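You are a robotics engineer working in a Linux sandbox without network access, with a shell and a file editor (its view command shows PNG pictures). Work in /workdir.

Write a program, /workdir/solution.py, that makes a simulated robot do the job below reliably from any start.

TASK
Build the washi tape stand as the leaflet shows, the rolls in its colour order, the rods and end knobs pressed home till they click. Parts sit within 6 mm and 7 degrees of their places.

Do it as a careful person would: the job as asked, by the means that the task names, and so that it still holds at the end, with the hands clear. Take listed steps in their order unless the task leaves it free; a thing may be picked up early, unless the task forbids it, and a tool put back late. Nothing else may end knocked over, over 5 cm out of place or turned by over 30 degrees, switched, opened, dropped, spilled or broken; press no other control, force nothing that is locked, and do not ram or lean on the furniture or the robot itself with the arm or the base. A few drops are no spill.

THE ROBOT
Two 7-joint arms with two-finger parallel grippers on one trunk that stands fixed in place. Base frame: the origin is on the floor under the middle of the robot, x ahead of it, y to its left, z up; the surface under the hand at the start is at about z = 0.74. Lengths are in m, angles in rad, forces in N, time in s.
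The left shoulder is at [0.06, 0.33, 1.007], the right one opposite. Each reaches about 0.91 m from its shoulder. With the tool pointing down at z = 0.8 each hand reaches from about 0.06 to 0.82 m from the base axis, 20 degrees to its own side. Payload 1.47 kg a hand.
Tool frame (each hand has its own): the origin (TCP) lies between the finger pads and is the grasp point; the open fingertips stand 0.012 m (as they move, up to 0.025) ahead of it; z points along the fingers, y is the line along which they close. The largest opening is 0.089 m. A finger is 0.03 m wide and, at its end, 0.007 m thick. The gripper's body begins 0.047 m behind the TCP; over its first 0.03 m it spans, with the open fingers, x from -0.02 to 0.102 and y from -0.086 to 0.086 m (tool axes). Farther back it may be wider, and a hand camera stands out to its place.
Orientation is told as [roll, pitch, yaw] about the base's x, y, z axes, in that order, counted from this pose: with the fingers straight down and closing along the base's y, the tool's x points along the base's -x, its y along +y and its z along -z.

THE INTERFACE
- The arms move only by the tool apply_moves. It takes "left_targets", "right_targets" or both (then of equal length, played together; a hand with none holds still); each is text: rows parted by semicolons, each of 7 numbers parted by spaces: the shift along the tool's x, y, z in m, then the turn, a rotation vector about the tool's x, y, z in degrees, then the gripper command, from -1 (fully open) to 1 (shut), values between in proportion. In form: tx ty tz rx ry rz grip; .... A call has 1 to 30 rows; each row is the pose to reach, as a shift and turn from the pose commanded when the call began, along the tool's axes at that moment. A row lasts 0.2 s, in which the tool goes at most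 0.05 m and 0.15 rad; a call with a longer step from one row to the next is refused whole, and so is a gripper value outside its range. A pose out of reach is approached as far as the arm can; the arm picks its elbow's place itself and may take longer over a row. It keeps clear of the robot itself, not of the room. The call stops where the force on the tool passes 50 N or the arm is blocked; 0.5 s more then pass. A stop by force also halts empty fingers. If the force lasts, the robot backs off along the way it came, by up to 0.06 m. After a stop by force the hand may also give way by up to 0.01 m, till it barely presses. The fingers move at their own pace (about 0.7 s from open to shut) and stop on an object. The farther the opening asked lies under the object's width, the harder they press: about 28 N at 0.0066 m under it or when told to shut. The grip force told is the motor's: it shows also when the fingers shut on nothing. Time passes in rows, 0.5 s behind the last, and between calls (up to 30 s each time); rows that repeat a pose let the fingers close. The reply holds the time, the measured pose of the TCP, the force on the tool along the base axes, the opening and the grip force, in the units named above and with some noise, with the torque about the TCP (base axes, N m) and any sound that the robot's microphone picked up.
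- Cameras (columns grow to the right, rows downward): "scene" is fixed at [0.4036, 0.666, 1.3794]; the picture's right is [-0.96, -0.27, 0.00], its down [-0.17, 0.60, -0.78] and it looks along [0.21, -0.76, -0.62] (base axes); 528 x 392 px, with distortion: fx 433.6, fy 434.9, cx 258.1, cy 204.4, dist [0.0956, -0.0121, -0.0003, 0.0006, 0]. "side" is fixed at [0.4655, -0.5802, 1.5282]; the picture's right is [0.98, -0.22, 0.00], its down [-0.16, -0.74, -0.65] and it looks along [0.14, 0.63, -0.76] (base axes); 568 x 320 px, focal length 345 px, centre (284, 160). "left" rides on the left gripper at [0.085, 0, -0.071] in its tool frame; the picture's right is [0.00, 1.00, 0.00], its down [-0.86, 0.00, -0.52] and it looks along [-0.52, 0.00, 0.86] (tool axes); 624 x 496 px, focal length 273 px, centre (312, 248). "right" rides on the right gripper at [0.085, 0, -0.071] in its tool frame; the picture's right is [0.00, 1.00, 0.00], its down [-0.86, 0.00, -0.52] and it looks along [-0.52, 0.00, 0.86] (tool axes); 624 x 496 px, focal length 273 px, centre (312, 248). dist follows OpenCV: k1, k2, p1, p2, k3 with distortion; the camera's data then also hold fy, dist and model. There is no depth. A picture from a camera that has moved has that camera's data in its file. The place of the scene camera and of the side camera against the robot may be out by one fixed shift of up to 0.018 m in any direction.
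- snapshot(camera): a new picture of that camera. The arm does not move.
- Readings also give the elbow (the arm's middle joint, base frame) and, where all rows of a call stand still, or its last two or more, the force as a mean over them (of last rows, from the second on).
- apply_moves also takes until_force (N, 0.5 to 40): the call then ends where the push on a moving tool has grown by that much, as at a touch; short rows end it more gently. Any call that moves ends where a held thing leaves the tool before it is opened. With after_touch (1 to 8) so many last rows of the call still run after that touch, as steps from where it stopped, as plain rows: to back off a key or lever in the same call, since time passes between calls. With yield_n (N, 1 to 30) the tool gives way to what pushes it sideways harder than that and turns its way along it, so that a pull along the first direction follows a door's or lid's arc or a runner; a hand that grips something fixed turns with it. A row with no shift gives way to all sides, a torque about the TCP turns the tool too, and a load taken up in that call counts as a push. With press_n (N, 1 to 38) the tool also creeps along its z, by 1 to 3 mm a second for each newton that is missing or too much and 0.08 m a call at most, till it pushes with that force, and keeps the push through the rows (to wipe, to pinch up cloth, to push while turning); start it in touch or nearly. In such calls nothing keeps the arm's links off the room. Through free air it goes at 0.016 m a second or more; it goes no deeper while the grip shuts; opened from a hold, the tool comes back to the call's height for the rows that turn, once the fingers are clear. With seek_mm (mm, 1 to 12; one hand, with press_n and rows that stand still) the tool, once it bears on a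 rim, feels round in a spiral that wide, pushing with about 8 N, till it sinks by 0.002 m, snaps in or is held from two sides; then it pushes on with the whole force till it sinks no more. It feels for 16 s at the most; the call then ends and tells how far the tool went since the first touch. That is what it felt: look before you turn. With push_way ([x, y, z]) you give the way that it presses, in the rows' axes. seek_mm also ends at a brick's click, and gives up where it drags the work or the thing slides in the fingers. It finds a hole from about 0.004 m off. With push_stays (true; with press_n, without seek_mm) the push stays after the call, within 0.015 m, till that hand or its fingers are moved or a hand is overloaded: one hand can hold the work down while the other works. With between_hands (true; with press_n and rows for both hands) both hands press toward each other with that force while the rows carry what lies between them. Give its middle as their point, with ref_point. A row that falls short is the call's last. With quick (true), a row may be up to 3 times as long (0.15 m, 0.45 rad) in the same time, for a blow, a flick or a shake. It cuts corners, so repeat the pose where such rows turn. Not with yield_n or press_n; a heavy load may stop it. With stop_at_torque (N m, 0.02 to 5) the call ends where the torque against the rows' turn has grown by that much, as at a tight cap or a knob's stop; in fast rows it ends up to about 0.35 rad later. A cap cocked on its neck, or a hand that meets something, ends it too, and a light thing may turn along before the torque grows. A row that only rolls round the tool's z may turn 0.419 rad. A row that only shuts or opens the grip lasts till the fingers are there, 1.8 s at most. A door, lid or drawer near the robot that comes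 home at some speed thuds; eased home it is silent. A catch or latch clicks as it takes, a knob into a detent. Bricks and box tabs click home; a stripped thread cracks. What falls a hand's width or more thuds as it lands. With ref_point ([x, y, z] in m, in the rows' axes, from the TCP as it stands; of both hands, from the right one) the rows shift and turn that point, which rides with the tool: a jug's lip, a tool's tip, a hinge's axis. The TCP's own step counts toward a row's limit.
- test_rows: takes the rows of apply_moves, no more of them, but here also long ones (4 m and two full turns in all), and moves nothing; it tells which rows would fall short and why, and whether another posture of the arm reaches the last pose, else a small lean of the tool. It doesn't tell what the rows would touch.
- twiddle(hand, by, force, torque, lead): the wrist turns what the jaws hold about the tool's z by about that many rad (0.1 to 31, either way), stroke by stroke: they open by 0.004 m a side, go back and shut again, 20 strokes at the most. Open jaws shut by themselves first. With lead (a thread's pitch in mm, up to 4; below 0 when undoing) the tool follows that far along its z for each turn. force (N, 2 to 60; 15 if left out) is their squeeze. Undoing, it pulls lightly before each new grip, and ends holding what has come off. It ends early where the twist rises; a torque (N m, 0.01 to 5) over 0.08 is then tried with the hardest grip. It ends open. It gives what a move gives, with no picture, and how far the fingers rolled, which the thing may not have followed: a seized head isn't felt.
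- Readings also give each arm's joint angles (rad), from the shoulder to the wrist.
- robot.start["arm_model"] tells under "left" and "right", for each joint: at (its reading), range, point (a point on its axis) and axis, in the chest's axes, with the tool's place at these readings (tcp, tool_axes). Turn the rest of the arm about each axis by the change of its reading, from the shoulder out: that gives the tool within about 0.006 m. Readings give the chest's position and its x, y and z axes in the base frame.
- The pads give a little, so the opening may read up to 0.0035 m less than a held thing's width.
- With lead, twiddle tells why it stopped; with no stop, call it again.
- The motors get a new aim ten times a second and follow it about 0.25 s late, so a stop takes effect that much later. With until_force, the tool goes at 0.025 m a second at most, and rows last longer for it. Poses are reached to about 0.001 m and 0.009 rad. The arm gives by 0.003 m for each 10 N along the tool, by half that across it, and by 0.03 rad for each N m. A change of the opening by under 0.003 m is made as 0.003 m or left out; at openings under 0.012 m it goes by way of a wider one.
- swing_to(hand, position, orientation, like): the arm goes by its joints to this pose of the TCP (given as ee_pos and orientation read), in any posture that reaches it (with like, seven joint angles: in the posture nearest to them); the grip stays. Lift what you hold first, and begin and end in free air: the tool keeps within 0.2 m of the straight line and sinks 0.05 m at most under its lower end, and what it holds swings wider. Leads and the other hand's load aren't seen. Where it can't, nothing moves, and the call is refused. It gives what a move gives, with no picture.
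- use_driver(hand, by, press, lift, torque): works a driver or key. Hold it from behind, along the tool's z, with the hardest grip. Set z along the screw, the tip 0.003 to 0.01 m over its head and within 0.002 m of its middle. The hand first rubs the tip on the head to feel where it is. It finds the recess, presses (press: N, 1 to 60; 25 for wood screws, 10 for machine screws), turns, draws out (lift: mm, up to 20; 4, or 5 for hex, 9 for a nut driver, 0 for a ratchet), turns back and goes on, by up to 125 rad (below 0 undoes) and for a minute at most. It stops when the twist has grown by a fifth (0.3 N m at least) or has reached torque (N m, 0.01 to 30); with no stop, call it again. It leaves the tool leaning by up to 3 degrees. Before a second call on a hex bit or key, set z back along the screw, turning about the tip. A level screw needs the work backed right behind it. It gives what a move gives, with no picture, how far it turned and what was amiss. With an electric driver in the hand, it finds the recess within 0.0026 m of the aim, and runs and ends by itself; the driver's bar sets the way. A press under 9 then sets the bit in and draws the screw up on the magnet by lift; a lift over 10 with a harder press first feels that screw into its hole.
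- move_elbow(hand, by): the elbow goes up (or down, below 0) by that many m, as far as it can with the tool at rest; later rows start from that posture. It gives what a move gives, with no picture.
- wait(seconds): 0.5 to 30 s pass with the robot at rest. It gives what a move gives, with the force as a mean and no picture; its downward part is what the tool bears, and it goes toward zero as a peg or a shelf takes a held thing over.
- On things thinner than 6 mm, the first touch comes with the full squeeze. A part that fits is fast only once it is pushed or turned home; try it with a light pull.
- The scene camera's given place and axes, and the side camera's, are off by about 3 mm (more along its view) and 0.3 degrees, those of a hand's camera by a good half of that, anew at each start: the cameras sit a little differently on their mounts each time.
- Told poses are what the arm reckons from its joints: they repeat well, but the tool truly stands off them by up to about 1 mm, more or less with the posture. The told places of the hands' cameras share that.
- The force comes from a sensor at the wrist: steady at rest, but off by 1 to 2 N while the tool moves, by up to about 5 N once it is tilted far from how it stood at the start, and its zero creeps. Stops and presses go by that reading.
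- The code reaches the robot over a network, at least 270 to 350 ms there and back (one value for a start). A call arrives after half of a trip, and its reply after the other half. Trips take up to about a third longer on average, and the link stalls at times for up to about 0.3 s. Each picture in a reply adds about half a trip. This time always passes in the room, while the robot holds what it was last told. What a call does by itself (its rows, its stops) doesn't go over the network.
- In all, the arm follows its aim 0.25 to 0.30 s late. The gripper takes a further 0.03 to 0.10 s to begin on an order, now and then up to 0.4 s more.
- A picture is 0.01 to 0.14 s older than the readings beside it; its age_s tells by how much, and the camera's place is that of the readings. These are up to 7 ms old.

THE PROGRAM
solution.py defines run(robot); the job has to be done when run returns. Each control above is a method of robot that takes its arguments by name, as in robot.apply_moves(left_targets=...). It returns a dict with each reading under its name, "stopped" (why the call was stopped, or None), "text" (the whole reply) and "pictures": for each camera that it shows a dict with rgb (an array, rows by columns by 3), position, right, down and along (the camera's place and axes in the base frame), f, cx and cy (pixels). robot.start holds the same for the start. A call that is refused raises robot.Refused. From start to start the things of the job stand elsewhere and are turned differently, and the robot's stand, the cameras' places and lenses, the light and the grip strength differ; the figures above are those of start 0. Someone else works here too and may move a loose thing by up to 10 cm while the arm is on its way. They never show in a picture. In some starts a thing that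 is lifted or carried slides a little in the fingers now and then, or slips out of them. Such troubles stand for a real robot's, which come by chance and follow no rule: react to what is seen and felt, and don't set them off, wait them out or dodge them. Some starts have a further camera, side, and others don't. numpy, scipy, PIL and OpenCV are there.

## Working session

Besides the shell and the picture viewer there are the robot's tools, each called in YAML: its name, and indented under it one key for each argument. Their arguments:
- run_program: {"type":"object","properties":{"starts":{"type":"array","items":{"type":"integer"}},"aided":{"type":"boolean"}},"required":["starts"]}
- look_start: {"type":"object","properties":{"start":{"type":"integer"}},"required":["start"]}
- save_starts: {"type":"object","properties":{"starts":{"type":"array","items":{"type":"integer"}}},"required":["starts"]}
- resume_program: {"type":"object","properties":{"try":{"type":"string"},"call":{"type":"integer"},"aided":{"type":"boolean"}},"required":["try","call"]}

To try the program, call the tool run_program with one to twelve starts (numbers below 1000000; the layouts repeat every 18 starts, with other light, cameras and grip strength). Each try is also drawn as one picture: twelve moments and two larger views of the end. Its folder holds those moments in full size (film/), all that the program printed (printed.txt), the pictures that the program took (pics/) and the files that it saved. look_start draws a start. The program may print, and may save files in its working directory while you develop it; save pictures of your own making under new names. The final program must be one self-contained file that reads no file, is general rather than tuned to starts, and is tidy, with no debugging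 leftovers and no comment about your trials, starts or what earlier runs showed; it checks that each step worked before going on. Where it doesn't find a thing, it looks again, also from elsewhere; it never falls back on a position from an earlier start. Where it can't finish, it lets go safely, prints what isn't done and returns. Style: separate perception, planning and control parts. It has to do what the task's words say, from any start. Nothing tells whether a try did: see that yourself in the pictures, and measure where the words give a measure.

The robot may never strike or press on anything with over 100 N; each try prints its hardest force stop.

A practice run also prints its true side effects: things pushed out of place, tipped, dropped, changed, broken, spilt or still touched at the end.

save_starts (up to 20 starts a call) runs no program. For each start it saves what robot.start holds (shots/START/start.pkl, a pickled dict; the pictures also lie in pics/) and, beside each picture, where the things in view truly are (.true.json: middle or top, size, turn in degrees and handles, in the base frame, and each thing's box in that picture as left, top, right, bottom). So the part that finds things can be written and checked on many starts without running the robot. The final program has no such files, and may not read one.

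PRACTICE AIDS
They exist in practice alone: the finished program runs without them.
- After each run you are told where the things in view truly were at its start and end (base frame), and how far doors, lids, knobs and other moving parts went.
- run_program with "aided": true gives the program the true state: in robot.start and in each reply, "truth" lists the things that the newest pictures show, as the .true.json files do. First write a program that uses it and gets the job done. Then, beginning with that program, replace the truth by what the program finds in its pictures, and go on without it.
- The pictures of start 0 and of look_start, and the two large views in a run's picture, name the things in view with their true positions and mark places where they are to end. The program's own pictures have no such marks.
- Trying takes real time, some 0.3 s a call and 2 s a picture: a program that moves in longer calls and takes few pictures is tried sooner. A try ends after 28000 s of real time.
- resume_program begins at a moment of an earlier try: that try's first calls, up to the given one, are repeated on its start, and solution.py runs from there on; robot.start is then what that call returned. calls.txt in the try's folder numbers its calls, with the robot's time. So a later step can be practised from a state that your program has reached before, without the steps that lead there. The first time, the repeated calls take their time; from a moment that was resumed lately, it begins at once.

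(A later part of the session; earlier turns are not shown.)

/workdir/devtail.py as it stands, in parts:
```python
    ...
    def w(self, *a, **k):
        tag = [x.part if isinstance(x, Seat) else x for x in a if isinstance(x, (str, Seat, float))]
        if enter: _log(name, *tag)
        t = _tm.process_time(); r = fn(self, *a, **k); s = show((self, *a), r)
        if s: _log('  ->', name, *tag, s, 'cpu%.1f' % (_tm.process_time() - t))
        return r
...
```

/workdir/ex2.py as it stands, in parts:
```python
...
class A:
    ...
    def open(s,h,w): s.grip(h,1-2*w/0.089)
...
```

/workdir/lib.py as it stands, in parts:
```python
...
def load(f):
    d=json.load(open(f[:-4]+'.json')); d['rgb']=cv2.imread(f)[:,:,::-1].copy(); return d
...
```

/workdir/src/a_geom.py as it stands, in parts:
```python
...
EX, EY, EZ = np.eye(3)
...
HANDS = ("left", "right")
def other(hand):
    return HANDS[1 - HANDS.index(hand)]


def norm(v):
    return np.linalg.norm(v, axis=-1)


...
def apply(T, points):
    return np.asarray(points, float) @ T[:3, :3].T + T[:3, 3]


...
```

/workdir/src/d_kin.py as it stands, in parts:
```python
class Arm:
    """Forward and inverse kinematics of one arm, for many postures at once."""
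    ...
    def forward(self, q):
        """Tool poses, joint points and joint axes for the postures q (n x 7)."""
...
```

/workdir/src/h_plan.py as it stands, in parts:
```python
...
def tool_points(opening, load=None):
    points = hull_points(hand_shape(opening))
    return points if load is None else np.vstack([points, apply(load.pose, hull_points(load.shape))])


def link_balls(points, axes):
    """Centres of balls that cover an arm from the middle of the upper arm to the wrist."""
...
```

run_program:
  starts: [0,1,2,3,5,7,8,9,10,13,14,17]
  aided: true

```text
start 0: the program ran to its end; ended at 810 s after 307 calls; force stops 0; side effects: none; picture: runs/024_start0/film.png
truly, at the start (base frame, m): upright middle [0.555, 0.051, 0.757], turned -90.0 degrees; washi roll middle [0.753, -0.242, 0.756], turned -41.0 degrees; washi roll middle [0.668, 0.193, 0.756], turned -13.0 degrees; washi roll middle [0.661, -0.32, 0.747], turned 7.0 degrees; washi roll middle [0.738, -0.114, 0.756], turned -99.0 degrees; washi roll middle [0.507, -0.197, 0.756], turned -27.0 degrees; washi roll middle [0.625, 0.295, 0.756], turned -3.0 degrees; washi roll middle [0.53, -0.278, 0.756], turned 133.0 degrees; washi roll middle [0.494, -0.124, 0.756], turned 165.0 degrees; washi roll middle [0.606, -0.161, 0.756], turned -132.0 degrees; long rod middle [0.73, 0.3, 0.809], turned 90.0 degrees; end knob middle [0.56, 0.289, 0.757], turned -22.0 degrees; short rod middle [0.751, 0.167, 0.761], turned 149.0 degrees; end knob middle [0.545, 0.205, 0.757], turned 90.0 degrees; project board middle [0.64, 0.05, 0.752], turned -90.0 degrees; stand base middle [0.7, 0.05, 0.764], turned -90.0 degrees
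truly, at the end (base frame, m): upright middle [0.509, 0.34, 0.774], turned 38.0 degrees; washi roll middle [0.755, -0.236, 0.756], turned -41.0 degrees; washi roll middle [0.679, 0.257, 0.756], turned -15.0 degrees; washi roll middle [0.661, -0.32, 0.747], turned 7.0 degrees; washi roll middle [0.74, -0.108, 0.756], turned -99.0 degrees; washi roll middle [0.509, -0.19, 0.756], turned -27.0 degrees; washi roll middle [0.626, 0.301, 0.756], turned -3.0 degrees; washi roll middle [0.532, -0.275, 0.755], turned 135.0 degrees; washi roll middle [0.496, -0.118, 0.756], turned 165.0 degrees; washi roll middle [0.608, -0.154, 0.756], turned -133.0 degrees; long rod middle [0.554, 0.309, 0.778], turned -142.0 degrees; end knob middle [0.559, 0.297, 0.757], turned -20.0 degrees; short rod middle [0.545, -0.011, 0.761], turned -77.0 degrees; end knob middle [0.546, 0.212, 0.757], turned 90.0 degrees
upright: the left hand has no room
short rod: the left arm has no clear way
short rod: the left arm has no clear way
short rod: the left arm has no clear way
short rod: the left arm has no clear way
short rod: the left arm has no clear way
short rod: it could not be taken
short rod: the fingers met something on their way down
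short rod: the short rod slipped out of the fingers
Stopped: the short rod could not be put in its place. Not done: short rod, red, orange, yellow, green, blue, purple, pink, teal, black, first knob, second knob.
calls 307 shots 57 time 809.4 cpu 338

start 1: the program ran to its end; ended at 427 s after 218 calls; force stops 0; side effects: none; picture: runs/024_start1/film.png
truly, at the start (base frame, m): upright middle [0.348, 0.101, 0.757], turned 96.0 degrees; washi roll middle [0.403, -0.245, 0.753], turned -68.0 degrees; washi roll middle [0.408, 0.232, 0.756], turned 129.0 degrees; washi roll middle [0.501, -0.277, 0.747], turned -101.0 degrees; washi roll middle [0.537, 0.091, 0.756], turned -178.0 degrees; washi roll middle [0.499, -0.024, 0.756], turned -105.0 degrees; washi roll middle [0.412, 0.344, 0.756], turned 175.0 degrees; washi roll middle [0.531, -0.106, 0.756], turned -76.0 degrees; washi roll middle [0.302, -0.04, 0.756], turned -36.0 degrees; washi roll middle [0.426, -0.099, 0.756], turned -137.0 degrees; long rod middle [0.48, 0.35, 0.809], turned 90.0 degrees; end knob middle [0.287, 0.307, 0.757], turned 75.0 degrees; short rod middle [0.478, 0.24, 0.761], turned 163.0 degrees; end knob middle [0.301, 0.227, 0.757], turned -76.0 degrees; stand base middle [0.45, 0.1, 0.764], turned -90.0 degrees; project board middle [0.39, 0.1, 0.752], turned -90.0 degrees
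truly, at the end (base frame, m): upright middle [0.449, 0.148, 0.832], turned 90.0 degrees; washi roll middle [0.449, 0.064, 0.814], turned 1.0 degrees; washi roll middle [0.408, 0.232, 0.756], turned 129.0 degrees; washi roll middle [0.501, -0.277, 0.747], turned -101.0 degrees; washi roll middle [0.359, -0.12, 0.756], turned -149.0 degrees; washi roll middle [0.499, -0.024, 0.756], turned -105.0 degrees; washi roll middle [0.412, 0.344, 0.756], turned 175.0 degrees; washi roll middle [0.531, -0.106, 0.756], turned -77.0 degrees; washi roll middle [0.302, -0.04, 0.756], turned -36.0 degrees; washi roll middle [0.426, -0.099, 0.756], turned -137.0 degrees; long rod middle [0.449, 0.096, 0.815], turned 0.0 degrees; end knob middle [0.287, 0.307, 0.757], turned 75.0 degrees; short rod middle [0.449, 0.117, 0.881], turned -2.0 degrees; end knob middle [0.301, 0.227, 0.757], turned -76.0 degrees; dabber middle [0.495, -0.455, 0.774], turned 90.0 degrees; paint middle [0.57, -0.505, 0.765], turned -90.0 degrees
orange: swing_to was refused: it found no way there; nothing moved
orange: swing_to was refused: it found no way there; nothing moved
orange: swing_to was refused: it found no way there; nothing moved
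orange: swing_to was refused: it found no way there; nothing moved
orange: swing_to was refused: it found no way there; nothing moved
orange: swing_to was refused: it found no way there; nothing moved
orange: swing_to was refused: it found no way there; nothing moved
orange: swing_to was refused: it found no way there; nothing moved
Stopped: the orange could not be put in its place. Not done: orange, yellow, green, blue, purple, pink, teal, black, first knob, second knob.
calls 202 shots 26 time 427.2 cpu 101

start 2: the program ran to its end; ended at 960 s after 493 calls; force stops 0; side effects: none; picture: runs/024_start2/film.png
truly, at the start (base frame, m): upright middle [0.377, 0.044, 0.757], turned 120.0 degrees; washi roll middle [0.597, -0.228, 0.756], turned -179.0 degrees; washi roll middle [0.48, 0.235, 0.756], turned 50.0 degrees; washi roll middle [0.49, -0.185, 0.756], turned -70.0 degrees; washi roll middle [0.65, -0.156, 0.754], turned 177.0 degrees; washi roll middle [0.482, -0.067, 0.756], turned 25.0 degrees; washi roll middle [0.466, 0.319, 0.756], turned 30.0 degrees; washi roll middle [0.581, -0.071, 0.756], turned -100.0 degrees; washi roll middle [0.398, -0.176, 0.756], turned -13.0 degrees; washi roll middle [0.329, -0.122, 0.754], turned 178.0 degrees; long rod middle [0.58, 0.35, 0.809], turned 90.0 degrees; end knob middle [0.395, 0.33, 0.757], turned 90.0 degrees; short rod middle [0.647, 0.414, 0.759], turned 9.0 degrees; end knob middle [0.372, 0.229, 0.757], turned -18.0 degrees; stand base middle [0.55, 0.1, 0.764], turned -90.0 degrees; project board middle [0.49, 0.1, 0.752], turned -90.0 degrees
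truly, at the end (base frame, m): upright middle [0.549, 0.151, 0.832], turned 90.0 degrees; washi roll middle [0.549, 0.135, 0.815], turned 180.0 degrees; washi roll middle [0.549, 0.12, 0.815], turned 2.0 degrees; washi roll middle [0.549, 0.105, 0.815], turned -177.0 degrees; washi roll middle [0.549, 0.09, 0.814], turned -69.0 degrees; washi roll middle [0.549, 0.075, 0.814], turned 0.0 degrees; washi roll middle [0.549, 0.06, 0.814], turned 171.0 degrees; washi roll middle [0.549, 0.133, 0.88], turned -172.0 degrees; washi roll middle [0.549, 0.118, 0.88], turned -179.0 degrees; washi roll middle [0.549, 0.102, 0.88], turned 33.0 degrees; long rod middle [0.549, 0.099, 0.815], turned 0.0 degrees; end knob middle [0.549, 0.086, 0.88], turned 176.0 degrees; short rod middle [0.549, 0.12, 0.881], turned 2.0 degrees; end knob middle [0.549, 0.042, 0.814], turned 178.0 degrees; dabber middle [0.595, -0.455, 0.774], turned 90.0 degrees
purple: swing_to was refused: it found no way there; nothing moved
purple: the right arm has no clear way
purple: the right arm has no clear way
purple: the right arm has no clear way
purple: the right arm has no clear way
second knob: the seat does not show
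second knob: the seat does not show
second knob: the seat does not show
second knob: the seat does not show
second knob: the seat does not show
The stand is built.
calls 491 shots 67 time 959.6 cpu 248

start 3: the program ran to its end; ended at 518 s after 233 calls; force stops 0; side effects: none; picture: runs/024_start3/film.png
truly, at the start (base frame, m): upright middle [0.4, 0.075, 0.757], turned -145.0 degrees; washi roll middle [0.567, -0.215, 0.756], turned -124.0 degrees; washi roll middle [0.461, 0.207, 0.756], turned 4.0 degrees; washi roll middle [0.493, -0.238, 0.754], turned -91.0 degrees; washi roll middle [0.623, -0.119, 0.756], turned 48.0 degrees; washi roll middle [0.622, -0.033, 0.756], turned 40.0 degrees; washi roll middle [0.335, 0.408, 0.755], turned -157.0 degrees; washi roll middle [0.363, -0.026, 0.756], turned -2.0 degrees; washi roll middle [0.352, -0.112, 0.756], turned 98.0 degrees; washi roll middle [0.35, -0.193, 0.756], turned -34.0 degrees; long rod middle [0.58, 0.35, 0.809], turned 90.0 degrees; end knob middle [0.395, 0.33, 0.757], turned 90.0 degrees; short rod middle [0.632, 0.214, 0.761], turned -56.0 degrees; end knob middle [0.36, 0.25, 0.757], turned -57.0 degrees; stand base middle [0.55, 0.1, 0.764], turned -90.0 degrees; project board middle [0.49, 0.1, 0.752], turned -90.0 degrees
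truly, at the end (base frame, m): upright middle [0.549, 0.152, 0.832], turned 90.0 degrees; washi roll middle [0.55, 0.091, 0.814], turned 179.0 degrees; washi roll middle [0.55, 0.075, 0.814], turned 3.0 degrees; washi roll middle [0.549, 0.06, 0.814], turned 152.0 degrees; washi roll middle [0.623, -0.119, 0.756], turned 48.0 degrees; washi roll middle [0.622, -0.033, 0.756], turned 40.0 degrees; washi roll middle [0.334, 0.408, 0.755], turned -158.0 degrees; washi roll middle [0.363, -0.026, 0.756], turned -2.0 degrees; washi roll middle [0.352, -0.112, 0.756], turned 98.0 degrees; washi roll middle [0.35, -0.193, 0.756], turned -34.0 degrees; long rod middle [0.549, 0.099, 0.815], turned 1.0 degrees; end knob middle [0.395, 0.33, 0.757], turned 90.0 degrees; short rod middle [0.549, 0.121, 0.881], turned -177.0 degrees; end knob middle [0.36, 0.25, 0.757], turned -57.0 degrees; dabber middle [0.595, -0.455, 0.774], turned 90.0 degrees
yellow: it does not show on the stand
yellow: the left arm has no clear way
yellow: the left arm has no clear way
yellow: the left arm has no clear way
yellow: the left arm has no clear way
yellow: the left arm has no clear way
yellow: the left arm has no clear way
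yellow: the left arm has no clear way
Stopped: the yellow could not be put in its place. Not done: yellow, green, blue, purple, pink, teal, black, first knob, second knob.
calls 233 shots 31 time 517.4 cpu 138

start 5: the program ran to its end; ended at 314 s after 169 calls; force stops 0; side effects: none; picture: runs/024_start5/film.png
truly, at the start (base frame, m): upright middle [0.498, 0.014, 0.757], turned 100.0 degrees; washi roll middle [0.662, -0.294, 0.753], turned 178.0 degrees; washi roll middle [0.565, 0.182, 0.756], turned -93.0 degrees; washi roll middle [0.543, -0.352, 0.747], turned -31.0 degrees; washi roll middle [0.633, 0.175, 0.756], turned 1.0 degrees; washi roll middle [0.463, -0.288, 0.754], turned 73.0 degrees; washi roll middle [0.511, 0.291, 0.756], turned -89.0 degrees; washi roll middle [0.668, -0.156, 0.756], turned 44.0 degrees; washi roll middle [0.583, -0.152, 0.756], turned -139.0 degrees; washi roll middle [0.409, -0.074, 0.756], turned -108.0 degrees; long rod middle [0.63, 0.3, 0.809], turned 90.0 degrees; end knob middle [0.45, 0.237, 0.757], turned -55.0 degrees; short rod middle [0.378, 0.086, 0.758], turned -147.0 degrees; end knob middle [0.46, 0.171, 0.757], turned 65.0 degrees; project board middle [0.54, 0.05, 0.752], turned -90.0 degrees; stand base middle [0.6, 0.05, 0.764], turned -90.0 degrees
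truly, at the end (base frame, m): upright middle [0.598, 0.101, 0.832], turned 90.0 degrees; washi roll middle [0.662, -0.294, 0.753], turned 177.0 degrees; washi roll middle [0.565, 0.182, 0.756], turned -93.0 degrees; washi roll middle [0.543, -0.352, 0.747], turned -31.0 degrees; washi roll middle [0.633, 0.175, 0.756], turned 1.0 degrees; washi roll middle [0.463, -0.289, 0.754], turned 73.0 degrees; washi roll middle [0.511, 0.291, 0.756], turned -89.0 degrees; washi roll middle [0.668, -0.156, 0.756], turned 44.0 degrees; washi roll middle [0.583, -0.152, 0.756], turned -139.0 degrees; washi roll middle [0.409, -0.074, 0.756], turned -108.0 degrees; long rod middle [0.598, 0.048, 0.815], turned 0.0 degrees; end knob middle [0.45, 0.237, 0.757], turned -55.0 degrees; short rod middle [0.49, 0.165, 0.761], turned -51.0 degrees; end knob middle [0.456, 0.175, 0.757], turned 63.0 degrees
upright: the upright slipped out of the fingers
Stopped: the short rod did not click. Not done: short rod, red, orange, yellow, green, blue, purple, pink, teal, black, first knob, second knob.
calls 169 shots 22 time 313.4 cpu 47

start 7: the program ran to its end; ended at 794 s after 424 calls; force stops 0; side effects: none; picture: runs/024_start7/film.png
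truly, at the start (base frame, m): upright middle [0.405, 0.001, 0.757], turned -90.0 degrees; washi roll middle [0.53, -0.367, 0.747], turned 66.0 degrees; washi roll middle [0.479, 0.116, 0.756], turned 1.0 degrees; washi roll middle [0.533, -0.269, 0.756], turned 50.0 degrees; washi roll middle [0.58, -0.135, 0.756], turned 90.0 degrees; washi roll middle [0.399, -0.124, 0.756], turned -3.0 degrees; washi roll middle [0.504, 0.189, 0.756], turned 165.0 degrees; washi roll middle [0.644, -0.256, 0.755], turned -46.0 degrees; washi roll middle [0.421, -0.342, 0.753], turned 116.0 degrees; washi roll middle [0.327, -0.11, 0.753], turned -161.0 degrees; long rod middle [0.58, 0.25, 0.809], turned 90.0 degrees; end knob middle [0.418, 0.225, 0.757], turned -133.0 degrees; short rod middle [0.342, 0.168, 0.761], turned -47.0 degrees; end knob middle [0.404, 0.134, 0.757], turned -105.0 degrees; stand base middle [0.55, 0.0, 0.764], turned -90.0 degrees; project board middle [0.49, 0.0, 0.752], turned -90.0 degrees
truly, at the end (base frame, m): upright middle [0.544, 0.051, 0.832], turned 92.0 degrees; washi roll middle [0.544, 0.036, 0.815], turned -1.0 degrees; washi roll middle [0.545, 0.021, 0.815], turned 3.0 degrees; washi roll middle [0.545, 0.006, 0.815], turned 1.0 degrees; washi roll middle [0.546, -0.009, 0.814], turned 173.0 degrees; washi roll middle [0.546, -0.024, 0.814], turned -177.0 degrees; washi roll middle [0.547, -0.04, 0.814], turned -66.0 degrees; washi roll middle [0.545, 0.033, 0.88], turned 179.0 degrees; washi roll middle [0.545, 0.018, 0.88], turned -178.0 degrees; washi roll middle [0.545, 0.003, 0.88], turned 5.0 degrees; long rod middle [0.545, -0.001, 0.815], turned 1.0 degrees; end knob middle [0.546, -0.013, 0.88], turned -178.0 degrees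; short rod middle [0.545, 0.02, 0.881], turned -173.0 degrees; end knob middle [0.547, -0.057, 0.814], turned -179.0 degrees; dabber middle [0.595, -0.555, 0.774], turned 90.0 degrees
The stand is built.
calls 424 shots 53 time 793.7 cpu 146

start 8: the program ran to its end; ended at 559 s after 291 calls; force stops 0; side effects: none; picture: runs/024_start8/film.png
truly, at the start (base frame, m): upright middle [0.306, -0.09, 0.757], turned -85.0 degrees; washi roll middle [0.493, -0.369, 0.756], turned -69.0 degrees; washi roll middle [0.227, -0.039, 0.753], turned -32.0 degrees; washi roll middle [0.423, -0.368, 0.756], turned 98.0 degrees; washi roll middle [0.335, 0.057, 0.756], turned 115.0 degrees; washi roll middle [0.39, -0.185, 0.756], turned -150.0 degrees; washi roll middle [0.42, 0.162, 0.756], turned 93.0 degrees; washi roll middle [0.48, -0.26, 0.756], turned 130.0 degrees; washi roll middle [0.23, -0.289, 0.754], turned 22.0 degrees; washi roll middle [0.39, -0.26, 0.756], turned -110.0 degrees; long rod middle [0.48, 0.2, 0.809], turned 90.0 degrees; end knob middle [0.295, 0.18, 0.757], turned 90.0 degrees; short rod middle [0.531, -0.107, 0.761], turned 75.0 degrees; end knob middle [0.27, 0.112, 0.757], turned -70.0 degrees; stand base middle [0.45, -0.05, 0.764], turned -90.0 degrees; project board middle [0.39, -0.05, 0.752], turned -90.0 degrees
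truly, at the end (base frame, m): upright middle [0.449, 0.001, 0.832], turned 91.0 degrees; washi roll middle [0.449, -0.023, 0.815], turned 3.0 degrees; washi roll middle [0.449, -0.038, 0.815], turned -2.0 degrees; washi roll middle [0.45, -0.053, 0.815], turned -175.0 degrees; washi roll middle [0.449, -0.068, 0.814], turned 0.0 degrees; washi roll middle [0.45, -0.083, 0.814], turned 0.0 degrees; washi roll middle [0.42, 0.162, 0.756], turned 93.0 degrees; washi roll middle [0.48, -0.26, 0.756], turned 130.0 degrees; washi roll middle [0.229, -0.289, 0.754], turned 22.0 degrees; washi roll middle [0.39, -0.26, 0.756], turned -110.0 degrees; long rod middle [0.449, -0.051, 0.815], turned 0.0 degrees; end knob middle [0.295, 0.18, 0.757], turned 90.0 degrees; short rod middle [0.449, -0.03, 0.881], turned -1.0 degrees; end knob middle [0.27, 0.112, 0.757], turned -70.0 degrees; dabber middle [0.495, -0.605, 0.774], turned 90.0 degrees; paint middle [0.57, -0.655, 0.765], turned -90.0 degrees
purple: swing_to was refused: it found no way there; nothing moved
purple: swing_to was refused: it found no way there; nothing moved
purple: swing_to was refused: it found no way there; nothing moved
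purple: swing_to was refused: it found no way there; nothing moved
purple: swing_to was refused: it found no way there; nothing moved
purple: swing_to was refused: it found no way there; nothing moved
purple: swing_to was refused: it found no way there; nothing moved
purple: swing_to was refused: it found no way there; nothing moved
Stopped: the purple could not be put in its place. Not done: purple, pink, teal, black, first knob, second knob.
calls 275 shots 35 time 559.0 cpu 125

start 9: the program ran to its end; ended at 255 s after 120 calls; force stops 0; side effects: none; picture: runs/024_start9/film.png
truly, at the start (base frame, m): upright middle [0.293, 0.06, 0.757], turned -170.0 degrees; washi roll middle [0.394, -0.282, 0.747], turned -92.0 degrees; washi roll middle [0.414, 0.256, 0.756], turned -105.0 degrees; washi roll middle [0.423, -0.21, 0.756], turned 106.0 degrees; washi roll middle [0.376, -0.114, 0.756], turned -110.0 degrees; washi roll middle [0.261, 0.16, 0.756], turned 22.0 degrees; washi roll middle [0.42, 0.327, 0.756], turned 62.0 degrees; washi roll middle [0.266, -0.188, 0.756], turned 15.0 degrees; washi roll middle [0.3, -0.063, 0.756], turned -16.0 degrees; washi roll middle [0.342, -0.213, 0.756], turned -104.0 degrees; long rod middle [0.48, 0.35, 0.809], turned 90.0 degrees; end knob middle [0.317, 0.355, 0.757], turned 65.0 degrees; short rod middle [0.305, 0.282, 0.761], turned -10.0 degrees; end knob middle [0.297, 0.23, 0.757], turned 74.0 degrees; stand base middle [0.45, 0.1, 0.764], turned -90.0 degrees; project board middle [0.39, 0.1, 0.752], turned -90.0 degrees
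truly, at the end (base frame, m): upright middle [0.45, 0.149, 0.832], turned 90.0 degrees; washi roll middle [0.394, -0.282, 0.747], turned -92.0 degrees; washi roll middle [0.414, 0.256, 0.756], turned -105.0 degrees; washi roll middle [0.423, -0.21, 0.756], turned 106.0 degrees; washi roll middle [0.376, -0.114, 0.756], turned -110.0 degrees; washi roll middle [0.261, 0.16, 0.756], turned 22.0 degrees; washi roll middle [0.42, 0.327, 0.756], turned 62.0 degrees; washi roll middle [0.266, -0.188, 0.756], turned 15.0 degrees; washi roll middle [0.3, -0.063, 0.756], turned -16.0 degrees; washi roll middle [0.342, -0.213, 0.756], turned -104.0 degrees; long rod middle [0.45, 0.097, 0.815], turned 0.0 degrees; end knob middle [0.317, 0.355, 0.757], turned 65.0 degrees; short rod middle [0.306, 0.29, 0.761], turned 80.0 degrees; end knob middle [0.297, 0.23, 0.757], turned 74.0 degrees; dabber middle [0.495, -0.455, 0.774], turned 90.0 degrees; paint middle [0.57, -0.505, 0.765], turned -90.0 degrees
short rod: the right arm has no clear way
short rod: swing_to was refused: it found no way there; nothing moved
short rod: swing_to was refused: it found no way there; nothing moved
short rod: swing_to was refused: it found no way there; nothing moved
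short rod: swing_to was refused: it found no way there; nothing moved
short rod: swing_to was refused: it found no way there; nothing moved
short rod: swing_to was refused: it found no way there; nothing moved
short rod: swing_to was refused: it found no way there; nothing moved
Stopped: the short rod could not be put in its place. Not done: short rod, red, orange, yellow, green, blue, purple, pink, teal, black, first knob, second knob.
calls 106 shots 14 time 254.9 cpu 76

start 10: the program ran to its end; ended at 560 s after 257 calls; force stops 0; side effects: none; picture: runs/024_start10/film.png
truly, at the start (base frame, m): upright middle [0.305, 0.001, 0.757], turned -90.0 degrees; washi roll middle [0.507, -0.335, 0.755], turned -162.0 degrees; washi roll middle [0.432, 0.126, 0.756], turned 145.0 degrees; washi roll middle [0.414, -0.274, 0.756], turned 1.0 degrees; washi roll middle [0.48, -0.135, 0.756], turned 90.0 degrees; washi roll middle [0.27, -0.13, 0.756], turned -98.0 degrees; washi roll middle [0.38, 0.21, 0.756], turned 10.0 degrees; washi roll middle [0.527, -0.217, 0.756], turned -166.0 degrees; washi roll middle [0.396, -0.14, 0.756], turned -30.0 degrees; washi roll middle [0.307, -0.329, 0.756], turned 141.0 degrees; long rod middle [0.48, 0.25, 0.809], turned 90.0 degrees; end knob middle [0.295, 0.23, 0.757], turned 90.0 degrees; short rod middle [0.53, 0.076, 0.761], turned 75.0 degrees; end knob middle [0.295, 0.155, 0.757], turned 90.0 degrees; stand base middle [0.45, 0.0, 0.764], turned -90.0 degrees; project board middle [0.39, 0.0, 0.752], turned -90.0 degrees
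truly, at the end (base frame, m): upright middle [0.45, 0.053, 0.832], turned 90.0 degrees; washi roll middle [0.451, -0.026, 0.814], turned 180.0 degrees; washi roll middle [0.451, -0.043, 0.814], turned -2.0 degrees; washi roll middle [0.414, -0.274, 0.756], turned 1.0 degrees; washi roll middle [0.48, -0.135, 0.756], turned 90.0 degrees; washi roll middle [0.27, -0.13, 0.756], turned -98.0 degrees; washi roll middle [0.38, 0.21, 0.756], turned 10.0 degrees; washi roll middle [0.527, -0.217, 0.756], turned -166.0 degrees; washi roll middle [0.396, -0.14, 0.756], turned -30.0 degrees; washi roll middle [0.307, -0.329, 0.756], turned 141.0 degrees; long rod middle [0.451, 0.001, 0.815], turned 1.0 degrees; end knob middle [0.295, 0.23, 0.757], turned 90.0 degrees; short rod middle [0.45, 0.022, 0.881], turned -178.0 degrees; end knob middle [0.295, 0.155, 0.757], turned 90.0 degrees; dabber middle [0.495, -0.555, 0.774], turned 90.0 degrees; paint middle [0.57, -0.605, 0.765], turned -90.0 degrees
orange: it does not show on the stand
orange: the left arm has no clear way
orange: the left arm has no clear way
orange: the left arm has no clear way
orange: the left arm has no clear way
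orange: the left arm has no clear way
orange: the left arm has no clear way
orange: the left arm has no clear way
Stopped: the orange could not be put in its place. Not done: orange, yellow, green, blue, purple, pink, teal, black, first knob, second knob.
calls 257 shots 35 time 560.1 cpu 174

start 13: the program ran to its end; ended at 226 s after 121 calls; force stops 0; side effects: none; picture: runs/024_start13/film.png
truly, at the start (base frame, m): upright middle [0.405, 0.11, 0.757], turned -86.0 degrees; washi roll middle [0.433, -0.286, 0.747], turned -138.0 degrees; washi roll middle [0.415, 0.264, 0.756], turned 68.0 degrees; washi roll middle [0.491, -0.179, 0.756], turned -6.0 degrees; washi roll middle [0.53, -0.035, 0.756], turned 90.0 degrees; washi roll middle [0.599, -0.183, 0.754], turned -25.0 degrees; washi roll middle [0.301, 0.334, 0.756], turned -136.0 degrees; washi roll middle [0.388, -0.019, 0.756], turned -37.0 degrees; washi roll middle [0.287, 0.123, 0.756], turned -56.0 degrees; washi roll middle [0.404, -0.191, 0.756], turned -112.0 degrees; long rod middle [0.53, 0.35, 0.809], turned 90.0 degrees; end knob middle [0.365, 0.337, 0.757], turned 86.0 degrees; short rod middle [0.451, -0.014, 0.761], turned 29.0 degrees; end knob middle [0.345, 0.255, 0.757], turned 90.0 degrees; stand base middle [0.5, 0.1, 0.764], turned -90.0 degrees; project board middle [0.44, 0.1, 0.752], turned -90.0 degrees
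truly, at the end (base frame, m): upright middle [0.5, 0.148, 0.832], turned -119.0 degrees; washi roll middle [0.433, -0.286, 0.747], turned -138.0 degrees; washi roll middle [0.415, 0.264, 0.756], turned 68.0 degrees; washi roll middle [0.491, -0.179, 0.756], turned -6.0 degrees; washi roll middle [0.53, -0.035, 0.756], turned 90.0 degrees; washi roll middle [0.599, -0.183, 0.754], turned -25.0 degrees; washi roll middle [0.301, 0.334, 0.756], turned -136.0 degrees; washi roll middle [0.388, -0.019, 0.756], turned -37.0 degrees; washi roll middle [0.287, 0.123, 0.756], turned -56.0 degrees; washi roll middle [0.404, -0.191, 0.756], turned -112.0 degrees; long rod middle [0.53, 0.35, 0.809], turned 90.0 degrees; end knob middle [0.365, 0.337, 0.757], turned 86.0 degrees; short rod middle [0.458, -0.01, 0.761], turned 28.0 degrees; end knob middle [0.345, 0.255, 0.757], turned 90.0 degrees; dabber middle [0.545, -0.455, 0.774], turned 90.0 degrees
upright: the fingers met something on their way down
upright: it does not show on the stand
upright: swing_to was refused: it found no way there; nothing moved
Stopped: the upright was not found. Not done: upright, long rod, short rod, red, orange, yellow, green, blue, purple, pink, teal, black, first knob, second knob.
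calls 119 shots 27 time 226.2 cpu 35

start 14: the program ran to its end; ended at 476 s after 225 calls; force stops 0; side effects: none; picture: runs/024_start14/film.png
truly, at the start (base frame, m): upright middle [0.355, 0.101, 0.757], turned -90.0 degrees; washi roll middle [0.557, -0.238, 0.754], turned 120.0 degrees; washi roll middle [0.282, 0.233, 0.754], turned 112.0 degrees; washi roll middle [0.444, -0.225, 0.756], turned -4.0 degrees; washi roll middle [0.533, -0.075, 0.756], turned 37.0 degrees; washi roll middle [0.518, 0.243, 0.756], turned -84.0 degrees; washi roll middle [0.601, 0.415, 0.754], turned 151.0 degrees; washi roll middle [0.325, -0.21, 0.756], turned -120.0 degrees; washi roll middle [0.411, -0.116, 0.756], turned -74.0 degrees; washi roll middle [0.527, -0.146, 0.756], turned 95.0 degrees; long rod middle [0.53, 0.35, 0.809], turned 90.0 degrees; end knob middle [0.345, 0.33, 0.757], turned 90.0 degrees; short rod middle [0.61, 0.248, 0.752], turned -19.0 degrees; end knob middle [0.345, 0.255, 0.757], turned 90.0 degrees; stand base middle [0.5, 0.1, 0.764], turned -90.0 degrees; project board middle [0.44, 0.1, 0.752], turned -90.0 degrees
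truly, at the end (base frame, m): upright middle [0.5, 0.149, 0.832], turned 90.0 degrees; washi roll middle [0.5, 0.065, 0.814], turned -178.0 degrees; washi roll middle [0.281, 0.233, 0.754], turned 112.0 degrees; washi roll middle [0.444, -0.225, 0.756], turned -4.0 degrees; washi roll middle [0.533, -0.075, 0.756], turned 37.0 degrees; washi roll middle [0.327, -0.059, 0.756], turned -158.0 degrees; washi roll middle [0.601, 0.415, 0.753], turned 151.0 degrees; washi roll middle [0.325, -0.21, 0.756], turned -120.0 degrees; washi roll middle [0.411, -0.116, 0.756], turned -74.0 degrees; washi roll middle [0.527, -0.146, 0.756], turned 95.0 degrees; long rod middle [0.5, 0.097, 0.815], turned 1.0 degrees; end knob middle [0.345, 0.33, 0.757], turned 90.0 degrees; short rod middle [0.5, 0.118, 0.881], turned 179.0 degrees; end knob middle [0.345, 0.255, 0.757], turned 90.0 degrees; dabber middle [0.545, -0.455, 0.774], turned 90.0 degrees
long rod: swing_to was refused: it found no way there; nothing moved
short rod: the fingers met something on their way down
orange: swing_to was refused: it found no way there; nothing moved
orange: swing_to was refused: it found no way there; nothing moved
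orange: swing_to was refused: it found no way there; nothing moved
orange: swing_to was refused: it found no way there; nothing moved
orange: swing_to was refused: it found no way there; nothing moved
orange: swing_to was refused: it found no way there; nothing moved
orange: swing_to was refused: it found no way there; nothing moved
orange: swing_to was refused: it found no way there; nothing moved
Stopped: the orange could not be put in its place. Not done: orange, yellow, green, blue, purple, pink, teal, black, first knob, second knob.
calls 207 shots 25 time 475.6 cpu 168

start 17: the program ran to its end; ended at 962 s after 438 calls; force stops 0; side effects: none; picture: runs/024_start17/film.png
truly, at the start (base frame, m): upright middle [0.425, 0.153, 0.757], turned -177.0 degrees; washi roll middle [0.617, -0.194, 0.753], turned -139.0 degrees; washi roll middle [0.419, 0.354, 0.756], turned 17.0 degrees; washi roll middle [0.54, -0.135, 0.756], turned -70.0 degrees; washi roll middle [0.679, -0.066, 0.756], turned 142.0 degrees; washi roll middle [0.618, 0.026, 0.756], turned -61.0 degrees; washi roll middle [0.378, 0.444, 0.753], turned 148.0 degrees; washi roll middle [0.436, -0.187, 0.755], turned -179.0 degrees; washi roll middle [0.412, -0.002, 0.756], turned 151.0 degrees; washi roll middle [0.487, -0.021, 0.756], turned 80.0 degrees; long rod middle [0.63, 0.4, 0.809], turned 90.0 degrees; end knob middle [0.524, 0.397, 0.757], turned -43.0 degrees; short rod middle [0.687, 0.287, 0.761], turned 13.0 degrees; end knob middle [0.438, 0.286, 0.757], turned -174.0 degrees; project board middle [0.54, 0.15, 0.752], turned -90.0 degrees; stand base middle [0.6, 0.15, 0.764], turned -90.0 degrees
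truly, at the end (base frame, m): upright middle [0.6, 0.2, 0.832], turned 90.0 degrees; washi roll middle [0.6, 0.183, 0.815], turned 179.0 degrees; washi roll middle [0.6, 0.168, 0.815], turned 180.0 degrees; washi roll middle [0.6, 0.153, 0.815], turned -172.0 degrees; washi roll middle [0.6, 0.138, 0.814], turned -104.0 degrees; washi roll middle [0.6, 0.123, 0.814], turned -178.0 degrees; washi roll middle [0.6, 0.107, 0.814], turned 0.0 degrees; washi roll middle [0.6, 0.181, 0.88], turned 180.0 degrees; washi roll middle [0.6, 0.166, 0.88], turned -151.0 degrees; washi roll middle [0.6, 0.151, 0.88], turned -1.0 degrees; long rod middle [0.6, 0.147, 0.815], turned -1.0 degrees; end knob middle [0.6, 0.135, 0.88], turned 180.0 degrees; short rod middle [0.6, 0.169, 0.881], turned -178.0 degrees; end knob middle [0.6, 0.091, 0.814], turned -171.0 degrees
first knob: swing_to was refused: it found no way there; nothing moved
first knob: swing_to was refused: it found no way there; nothing moved
second knob: the seat does not show
second knob: the seat does not show
The stand is built.
calls 434 shots 55 time 961.4 cpu 241
```

```bash
cd /workdir; for s in 1 2 8 9 13 14 17; do echo "== $s"; grep REFUSED runs/024_start$s/log.txt | awk '{k=$11 $12 $13; if(!(k in a)){a[k]=1; print}}' | head -3 | cut -c12-480; done
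```

```text
== 1
right from [0.997 0.201 0.037 2.176 0.145 0.974 1.745] to [1.207 0.644 0.107 1.698 -1.126 0.935 2.072] [352.5 232.5 827.4] other [-0.548 -0.501 -0.162 2.180 -0.079 1.457 0.887] right hand would fall short: row 1 (row 1: the arm would meet the other arm; short by 0.032 m and 0.192 rad; no clear posture reaches the last pose from here; it does with the tool turned by [0.192, 0.0, 0.192] rad about the base axes)
right from [1.086 0.284 0.101 2.121 -0.304 1.040 1.901] to [1.295 0.640 -0.004 1.703 -1.065 0.891 2.050] [352.5 232.5 827.4] other [-0.548 -0.501 -0.162 2.180 -0.079 1.457 0.887] right hand would fall short: row 1 (row 1: the arm would meet the other arm; short by 0.059 m and 0.244 rad; no clear posture reaches the last pose from here; it does with the tool turned by [0.192, 0.0, 0.192] rad about the base axes)
right from [1.086 0.284 0.099 2.121 -0.304 1.040 1.901] to [1.248 0.642 0.056 1.700 -1.098 0.914 2.062] [352.5 232.5 827.4] other [-0.548 -0.501 -0.162 2.180 -0.079 1.457 0.887] right hand would fall short: row 1 (row 1: the arm would meet the other arm; short by 0.059 m and 0.244 rad; no clear posture reaches the last pose from here; it does with the tool turned by [0.192, 0.0, 0.192] rad about the base axes)
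== 2
right from [1.555 0.958 -0.649 1.520 0.003 0.161 0.773] to [1.527 0.741 -0.230 1.476 0.310 0.450 0.895] [227.0 391.2 870.3] other [-0.017 0.274 0.080 2.073 0.955 1.011 1.004] every row is in reach
== 8
right from [0.473 -0.066 0.014 1.798 0.525 0.752 1.524] to [1.262 0.607 0.009 1.744 -0.971 1.036 2.168] [366.7 177.3 827.4] other [-0.742 -0.494 -0.014 2.183 -0.009 1.450 1.600] right hand would fall short: row 1 (row 1: the arm would meet the other arm; short by 0.005 m and 0.017 rad; no clear posture reaches the last pose from here; it does with the tool turned by [0.175, -0.052, 0.192] rad about the base axes)
right from [0.475 -0.066 0.016 1.794 0.524 0.754 1.527] to [1.258 0.607 0.014 1.743 -0.974 1.037 2.170] [366.7 177.3 827.4] other [-0.742 -0.494 -0.014 2.183 -0.009 1.450 1.600] right hand would fall short: row 1 (row 1: the arm would meet the other arm; short by 0.006 m and 0.017 rad; no clear posture reaches the last pose from here; it does with the tool turned by [0.175, -0.052, 0.192] rad about the base axes)
right from [0.864 0.271 0.016 1.768 -0.225 0.895 1.852] to [1.250 0.607 0.024 1.743 -0.979 1.041 2.172] [366.7 177.3 827.4] other [-0.742 -0.496 -0.014 2.185 -0.009 1.450 1.600] right hand would fall short: row 1 (row 1: the arm would meet the other arm; short by 0.005 m and 0.017 rad; no clear posture reaches the last pose from here; it does with the tool turned by [0.175, -0.052, 0.192] rad about the base axes)
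== 9
right from [2.855 0.731 -1.899 2.421 0.529 1.511 -1.534] to [1.714 0.827 -0.583 1.345 0.181 1.044 -1.744] [274.0 288.8 846.5] other [-0.147 0.155 0.265 2.449 1.136 0.831 0.761] right hand would fall short: row 1 (row 1: the arm would meet the other arm; short by 0.108 m and 0.279 rad; another posture of the arm reaches the last pose)
right from [2.855 0.731 -1.899 2.419 0.529 1.511 -1.532] to [1.686 0.814 -0.540 1.346 0.142 1.040 -1.723] [274.0 288.8 846.5] other [-0.147 0.155 0.265 2.449 1.136 0.831 0.761] right hand would fall short: row 1 (row 1: the arm would meet the other arm; short by 0.108 m and 0.279 rad; another posture of the arm reaches the last pose)
right from [2.855 0.731 -1.899 2.419 0.529 1.511 -1.532] to [1.629 0.791 -0.452 1.348 0.064 1.035 -1.681] [274.0 288.8 846.5] other [-0.147 0.155 0.265 2.449 1.136 0.831 0.761] right hand would fall short: row 1 (row 1: the arm would meet the other arm; short by 0.108 m and 0.279 rad; another posture of the arm reaches the last pose)
== 13
right from [-0.675 -0.864 0.644 2.346 0.276 1.288 1.332] to [-0.644 -1.253 1.321 2.510 0.590 1.132 1.817] [368.1 -174.8 923.9] other [-0.571 -0.501 -0.147 2.183 -0.066 1.454 -2.264] every row is in reach
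== 14
right from [1.168 0.342 -0.250 1.950 -0.305 1.086 1.772] to [1.300 0.508 0.004 1.759 -1.132 1.034 2.051] [370.0 208.0 898.1] other [-0.654 -0.337 0.000 2.056 0.003 1.424 -2.229] right hand would fall short: row 1 (row 1: the arm would meet the other arm; short by 0.024 m and 0.105 rad; no clear posture reaches the last pose from here; it does with the tool turned by [0.157, 0.0, 0.209] rad about the base axes)
right from [1.244 0.171 0.003 2.103 -0.398 1.035 2.098] to [1.644 0.643 -0.001 1.915 -1.386 1.123 2.424] [206.8 220.8 801.4] other [-0.059 0.127 0.133 2.269 1.000 0.965 0.962] right hand would fall short: row 1 (row 1: the arm would meet the other arm; short by 0.122 m and 0.785 rad; another posture of the arm reaches the last pose)
right from [1.244 0.171 0.003 2.103 -0.398 1.035 2.098] to [1.638 0.643 0.007 1.915 -1.389 1.127 2.425] [206.8 220.8 801.4] other [-0.059 0.127 0.133 2.269 0.998 0.965 0.962] right hand would fall short: row 1 (row 1: the arm would meet the other arm; short by 0.122 m and 0.785 rad; another posture of the arm reaches the last pose)
== 17
right from [1.248 1.042 -0.145 0.972 0.108 0.613 0.468] to [0.894 0.581 0.173 1.651 0.771 0.923 1.616] [273.9 266.4 874.8] other [-0.138 0.417 0.101 1.866 0.866 1.094 1.019] every row is in reach
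right from [1.248 1.042 -0.145 0.972 0.108 0.613 0.468] to [1.316 0.884 0.012 1.247 0.237 0.708 0.579] [215.9 392.4 825.0] other [-0.138 0.417 0.101 1.866 0.866 1.094 1.019] every row is in reach
```

```bash
cd /workdir && export OMP_NUM_THREADS=1 && cat > t11.py <<'E'
from lib import *
import re
st=pickle.load(open('shots/0/start.pkl','rb')); A={h:Arm(st,h) for h in HANDS}
print(A['left'].points.round(3)); print(A['left'].low,A['left'].high)
def vec(s): return np.array(s.split(),float)
names=['up.65','up.82','up1','el-','el+']+['fa%d'%i for i in range(1,7)]+['wr-','wr+']
def dists(h,q,qo):
    T,P,X=A[h].forward(q); To,Po,Xo=A[other(h)].forward(qo)
    own=link_balls(P,X)[0]; oth=link_balls(Po,Xo)[0]
    col=np.array([A[other(h)].points[0]-d*EZ for d in (0.02,0.1,0.18)])
    D=norm(own[:,None]-oth); i,j=np.unravel_index(D.argmin(),D.shape)
    C=norm(own[:,None]-col); a,b=np.unravel_index(C.argmin(),C.shape)
    hp=apply(T[0],tool_points(0.05)); H=norm(hp[:,None]-oth); HC=norm(hp[:,None]-col)
    own_sh=norm(hp[:,None]-np.array([A[h].points[0]-d*EZ for d in (0.02,0.1,0.18)])).min()
    return D.min(),C.min(),H.min(),HC.min(),f'{names[i]}/{names[j]} {names[a]}/col{b} {own[a].round(3)} minx {own[5:,0].min():.3f}'
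seen=set(); acc=[]
for f in sorted(glob.glob('runs/02[34]*/log.txt')):
    q={}
    for l in open(f):
        m=re.match(r'\s+\d+ \d+s swing ([LR])\[.* q\[(.*?)\]',l)
        if m:
            h='left' if m[1]=='L' else 'right'; q[h]=vec(m[2])
            if len(q)==2: acc.append((dists(h,q[h],q[other(h)]),f[5:16],h,q[h]))
        if 'REFUSED' in l:
            a,b,p,o=[vec(x) for x in re.findall(r'\[(.*?)\]',l)[:4]]
            k=tuple(p.round(-1))
            if k in seen: continue
            seen.add(k); h=l.split()[1]
            way=[dists(h,x,o) for x in np.linspace(a,b,12)]
            d=way[-1]; print('REF',f[5:16],np.round(d[:4],3),d[4],'| way min',np.round(np.min([w[:4] for w in way],0),3),'reach' in l and 'every row' in l)
for k in range(4):
    print('ACC by',k)
    for d,f,h,q in sorted(acc,key=lambda a:a[0][k])[:5]: print('  ',f,h,np.round(d[:4],3),d[4])
E
python3 t11.py
```

```text
[[ 0.06   0.33   1.007]
 [ 0.06   0.33   1.007]
 [-0.013  0.451  1.263]
 [ 0.025  0.425  1.287]
 [ 0.298  0.213  1.352]
 [ 0.298  0.213  1.352]
 [ 0.356  0.164  1.255]]
[-3.0543 -2.0246 -3.0543 -0.0524 -3.0543 -1.6581 -3.0543] [3.0543 2.0595 3.0543 3.1591 3.0543 3.1067 3.0543]
REF 024_start1/ [0.284 0.218 0.216 0.097] fa1/up.65 wr+/col0 [0.188 0.155 1.012] minx 0.157 | way min [0.284 0.218 0.216 0.097] False
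REF 024_start13 [0.335 0.41  0.392 0.406] fa6/up1 fa3/col0 [ 0.068 -0.059  1.118] minx -0.081 | way min [0.333 0.41  0.392 0.406] True
REF 024_start14 [0.252 0.234 0.174 0.118] wr-/up.65 wr+/col0 [0.178 0.142 1.06 ] minx 0.132 | way min [0.252 0.234 0.174 0.118] False
REF 024_start14 [0.28  0.172 0.29  0.081] wr-/up.65 wr-/col0 [0.029 0.161 0.98 ] minx 0.023 | way min [0.246 0.172 0.163 0.081] False
REF 024_start17 [0.259 0.343 0.179 0.185] wr+/fa3 wr+/col0 [0.322 0.134 1.093] minx 0.225 | way min [0.218 0.232 0.096 0.185] True
REF 024_start17 [0.172 0.155 0.102 0.107] wr+/up.65 wr+/col0 [0.182 0.252 1.041] minx 0.144 | way min [0.172 0.155 0.102 0.107] True
REF 024_start2/ [0.178 0.153 0.091 0.099] wr+/up.65 wr+/col0 [0.149 0.224 1.053] minx 0.094 | way min [0.178 0.153 0.091 0.099] True
REF 024_start8/ [0.276 0.229 0.226 0.116] fa1/up.65 wr+/col0 [0.193 0.146 1.017] minx 0.149 | way min [0.276 0.229 0.226 0.116] False
REF 024_start9/ [0.161 0.163 0.085 0.088] wr-/fa3 wr+/col0 [0.162 0.238 1.075] minx 0.056 | way min [0.161 0.163 0.085 0.088] False
ACC by 0
   024_start0/ right [0.198 0.523 0.098 0.497] wr+/wr- wr+/col0 [0.479 0.034 1.088] minx 0.295
   024_start9/ right [0.214 0.307 0.137 0.155] wr+/up.65 wr+/col0 [0.097 0.119 1.207] minx -0.064
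   024_start7/ right [0.222 0.265 0.126 0.163] wr-/fa3 wr+/col0 [0.19  0.128 1.099] minx 0.165
   024_start17 right [0.222 0.195 0.147 0.094] wr-/up.65 wr+/col0 [0.208 0.203 1.006] minx 0.161
   024_start17 right [0.226 0.229 0.136 0.226] wr+/up.65 wr+/col0 [0.272 0.257 1.036] minx 0.176
ACC by 1
   024_start17 right [0.254 0.155 0.143 0.089] fa1/up.65 wr+/col0 [0.158 0.211 0.969] minx 0.133
   024_start17 right [0.222 0.195 0.147 0.094] wr-/up.65 wr+/col0 [0.208 0.203 1.006] minx 0.161
   024_start2/ right [0.25  0.215 0.132 0.14 ] wr+/up.65 wr+/col0 [0.185 0.161 1.036] minx 0.062
   024_start3/ right [0.293 0.223 0.252 0.132] fa2/up.65 wr+/col0 [0.228 0.185 1.01 ] minx 0.160
   023_start10 right [0.289 0.225 0.262 0.145] wr-/up.65 wr-/col0 [0.192 0.148 0.985] minx 0.175
ACC by 2
   024_start0/ right [0.198 0.523 0.098 0.497] wr+/wr- wr+/col0 [0.479 0.034 1.088] minx 0.295
   024_start7/ right [0.222 0.265 0.126 0.163] wr-/fa3 wr+/col0 [0.19  0.128 1.099] minx 0.165
   023_start9/ right [0.246 0.289 0.13  0.235] wr-/fa3 wr+/col0 [0.212 0.12  1.115] minx 0.096
   024_start2/ right [0.25  0.215 0.132 0.14 ] wr+/up.65 wr+/col0 [0.185 0.161 1.036] minx 0.062
   024_start17 right [0.226 0.275 0.133 0.235] wr+/el- wr+/col0 [0.273 0.196 1.098] minx 0.195
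ACC by 3
   024_start17 right [0.254 0.155 0.143 0.089] fa1/up.65 wr+/col0 [0.158 0.211 0.969] minx 0.133
   024_start17 right [0.222 0.195 0.147 0.094] wr-/up.65 wr+/col0 [0.208 0.203 1.006] minx 0.161
   024_start7/ right [0.25  0.231 0.174 0.11 ] wr-/fa2 wr+/col0 [0.197 0.146 1.014] minx 0.150
   024_start8/ right [0.266 0.234 0.212 0.115] wr-/up.65 wr-/col0 [0.212 0.16  1.038] minx 0.153
   024_start7/ right [0.262 0.244 0.186 0.123] wr-/up.65 wr+/col0 [0.18  0.121 1.024] minx 0.146
```

```bash
cd /workdir && export OMP_NUM_THREADS=1 && cat >> t11.py <<'E'
print()
def geo(h,q,qo):
    T,P,X=A[h].forward(q); S=A[other(h)].points[0]
    tail=apply(T[0],(0,0,-0.247)); fl=apply(T[0],(0,0,-0.15)); cam=apply(T[0],(0.09,0,-0.08))
    return norm(tail-S),'tail %s %.3f flange %.3f wrist %.3f cam %.3f oq %s'%((tail-S).round(3),norm(tail-S),norm(fl-S),norm(P[0,5]-S),norm(cam-S),qo[:2])
seen=set(); acc=[]
for f in sorted(glob.glob('runs/02[34]*/log.txt')):
    q={}
    for l in open(f):
        m=re.match(r'\s+\d+ \d+s swing ([LR])\[.* q\[(.*?)\]',l)
        if m:
            h='left' if m[1]=='L' else 'right'; q[h]=vec(m[2])
            if len(q)==2: acc.append((geo(h,q[h],q[other(h)]),f[5:16],h,l.split()[-1] if 'dq' in l.split()[-1] else ''))
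        if 'REFUSED' in l:
            a,b,p,o=[vec(x) for x in re.findall(r'\[(.*?)\]',l)[:4]]
            k=tuple(p.round(-1))
            if k in seen: continue
            seen.add(k); print('REF',f[5:16],geo(l.split()[1],b,o)[1])
for d,f,h,dq in sorted(acc,key=lambda a:a[0][0])[:10]: print('ACC',f,d[1],dq)
E
python3 t11.py | sed -n '/^$/,$p'; grep -h "swing" runs/024*/log.txt | grep -o "dq[0-9.]*" | sort | uniq -c | sort -k2 | tail -12
```

```text
REF 024_start1/ tail [ 0.118 -0.096 -0.005] 0.152 flange 0.223 wrist 0.218 cam 0.321 oq [-0.548 -0.501]
REF 024_start13 tail [ 0.229 -0.377  0.113] 0.455 flange 0.502 wrist 0.434 cam 0.603 oq [-0.571 -0.501]
REF 024_start14 tail [ 0.114 -0.109  0.041] 0.163 flange 0.223 wrist 0.232 cam 0.324 oq [-0.654 -0.337]
REF 024_start14 tail [-0.07  -0.15  -0.094] 0.190 flange 0.193 wrist 0.197 cam 0.182 oq [-0.059  0.127]
REF 024_start17 tail [ 0.332 -0.17   0.057] 0.377 flange 0.313 wrist 0.352 cam 0.348 oq [-0.138  0.417]
REF 024_start17 tail [ 0.176 -0.021  0.05 ] 0.184 flange 0.173 wrist 0.171 cam 0.270 oq [-0.138  0.417]
REF 024_start2/ tail [ 0.141 -0.055  0.079] 0.171 flange 0.152 wrist 0.166 cam 0.253 oq [-0.017  0.274]
REF 024_start8/ tail [ 0.139 -0.106 -0.005] 0.175 flange 0.251 wrist 0.232 cam 0.355 oq [-0.742 -0.494]
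REF 024_start9/ tail [ 0.151 -0.029  0.078] 0.172 flange 0.179 wrist 0.176 cam 0.153 oq [-0.147  0.155]
ACC 024_start17 tail [ 0.135 -0.062  0.004] 0.149 flange 0.167 wrist 0.179 cam 0.232 oq [-0.2   0.36] dq0.02
ACC 024_start17 tail [ 0.144 -0.046 -0.002] 0.151 flange 0.228 wrist 0.203 cam 0.333 oq [-0.2   0.36] dq0.02
ACC 024_start7/ tail [ 0.128 -0.105 -0.002] 0.165 flange 0.233 wrist 0.231 cam 0.331 oq [0.14 0.18] dq0.00
ACC 024_start2/ tail [ 0.087 -0.152 -0.004] 0.175 flange 0.218 wrist 0.247 cam 0.293 oq [-0.05  0.2 ] dq0.00
ACC 024_start8/ tail [ 0.119 -0.129 -0.029] 0.178 flange 0.253 wrist 0.235 cam 0.336 oq [-0.92 -0.5 ] dq0.02
ACC 024_start7/ tail [ 0.123 -0.131 -0.001] 0.180 flange 0.251 wrist 0.244 cam 0.353 oq [0.14 0.18] dq0.01
ACC 024_start14 tail [ 0.138 -0.123  0.005] 0.185 flange 0.257 wrist 0.246 cam 0.361 oq [-0.65 -0.34] dq0.00
ACC 024_start3/ tail [ 0.18  -0.067 -0.005] 0.192 flange 0.271 wrist 0.233 cam 0.378 oq [-0.55 -0.35] dq0.01
ACC 024_start2/ tail [ 0.139 -0.107  0.078] 0.192 flange 0.199 wrist 0.230 cam 0.272 oq [-0.09  0.19] dq0.05
ACC 024_start1/ tail [ 0.18  -0.077  0.021] 0.197 flange 0.262 wrist 0.263 cam 0.346 oq [-0.59 -0.5 ] dq0.00
      7 dq0.12
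      6 dq0.13
      3 dq0.14
      2 dq0.15
      2 dq0.16
      1 dq0.17
      3 dq0.18
      4 dq0.19
      4 dq0.20
      1 dq0.25
      1 dq0.27
      1 dq1.86
```

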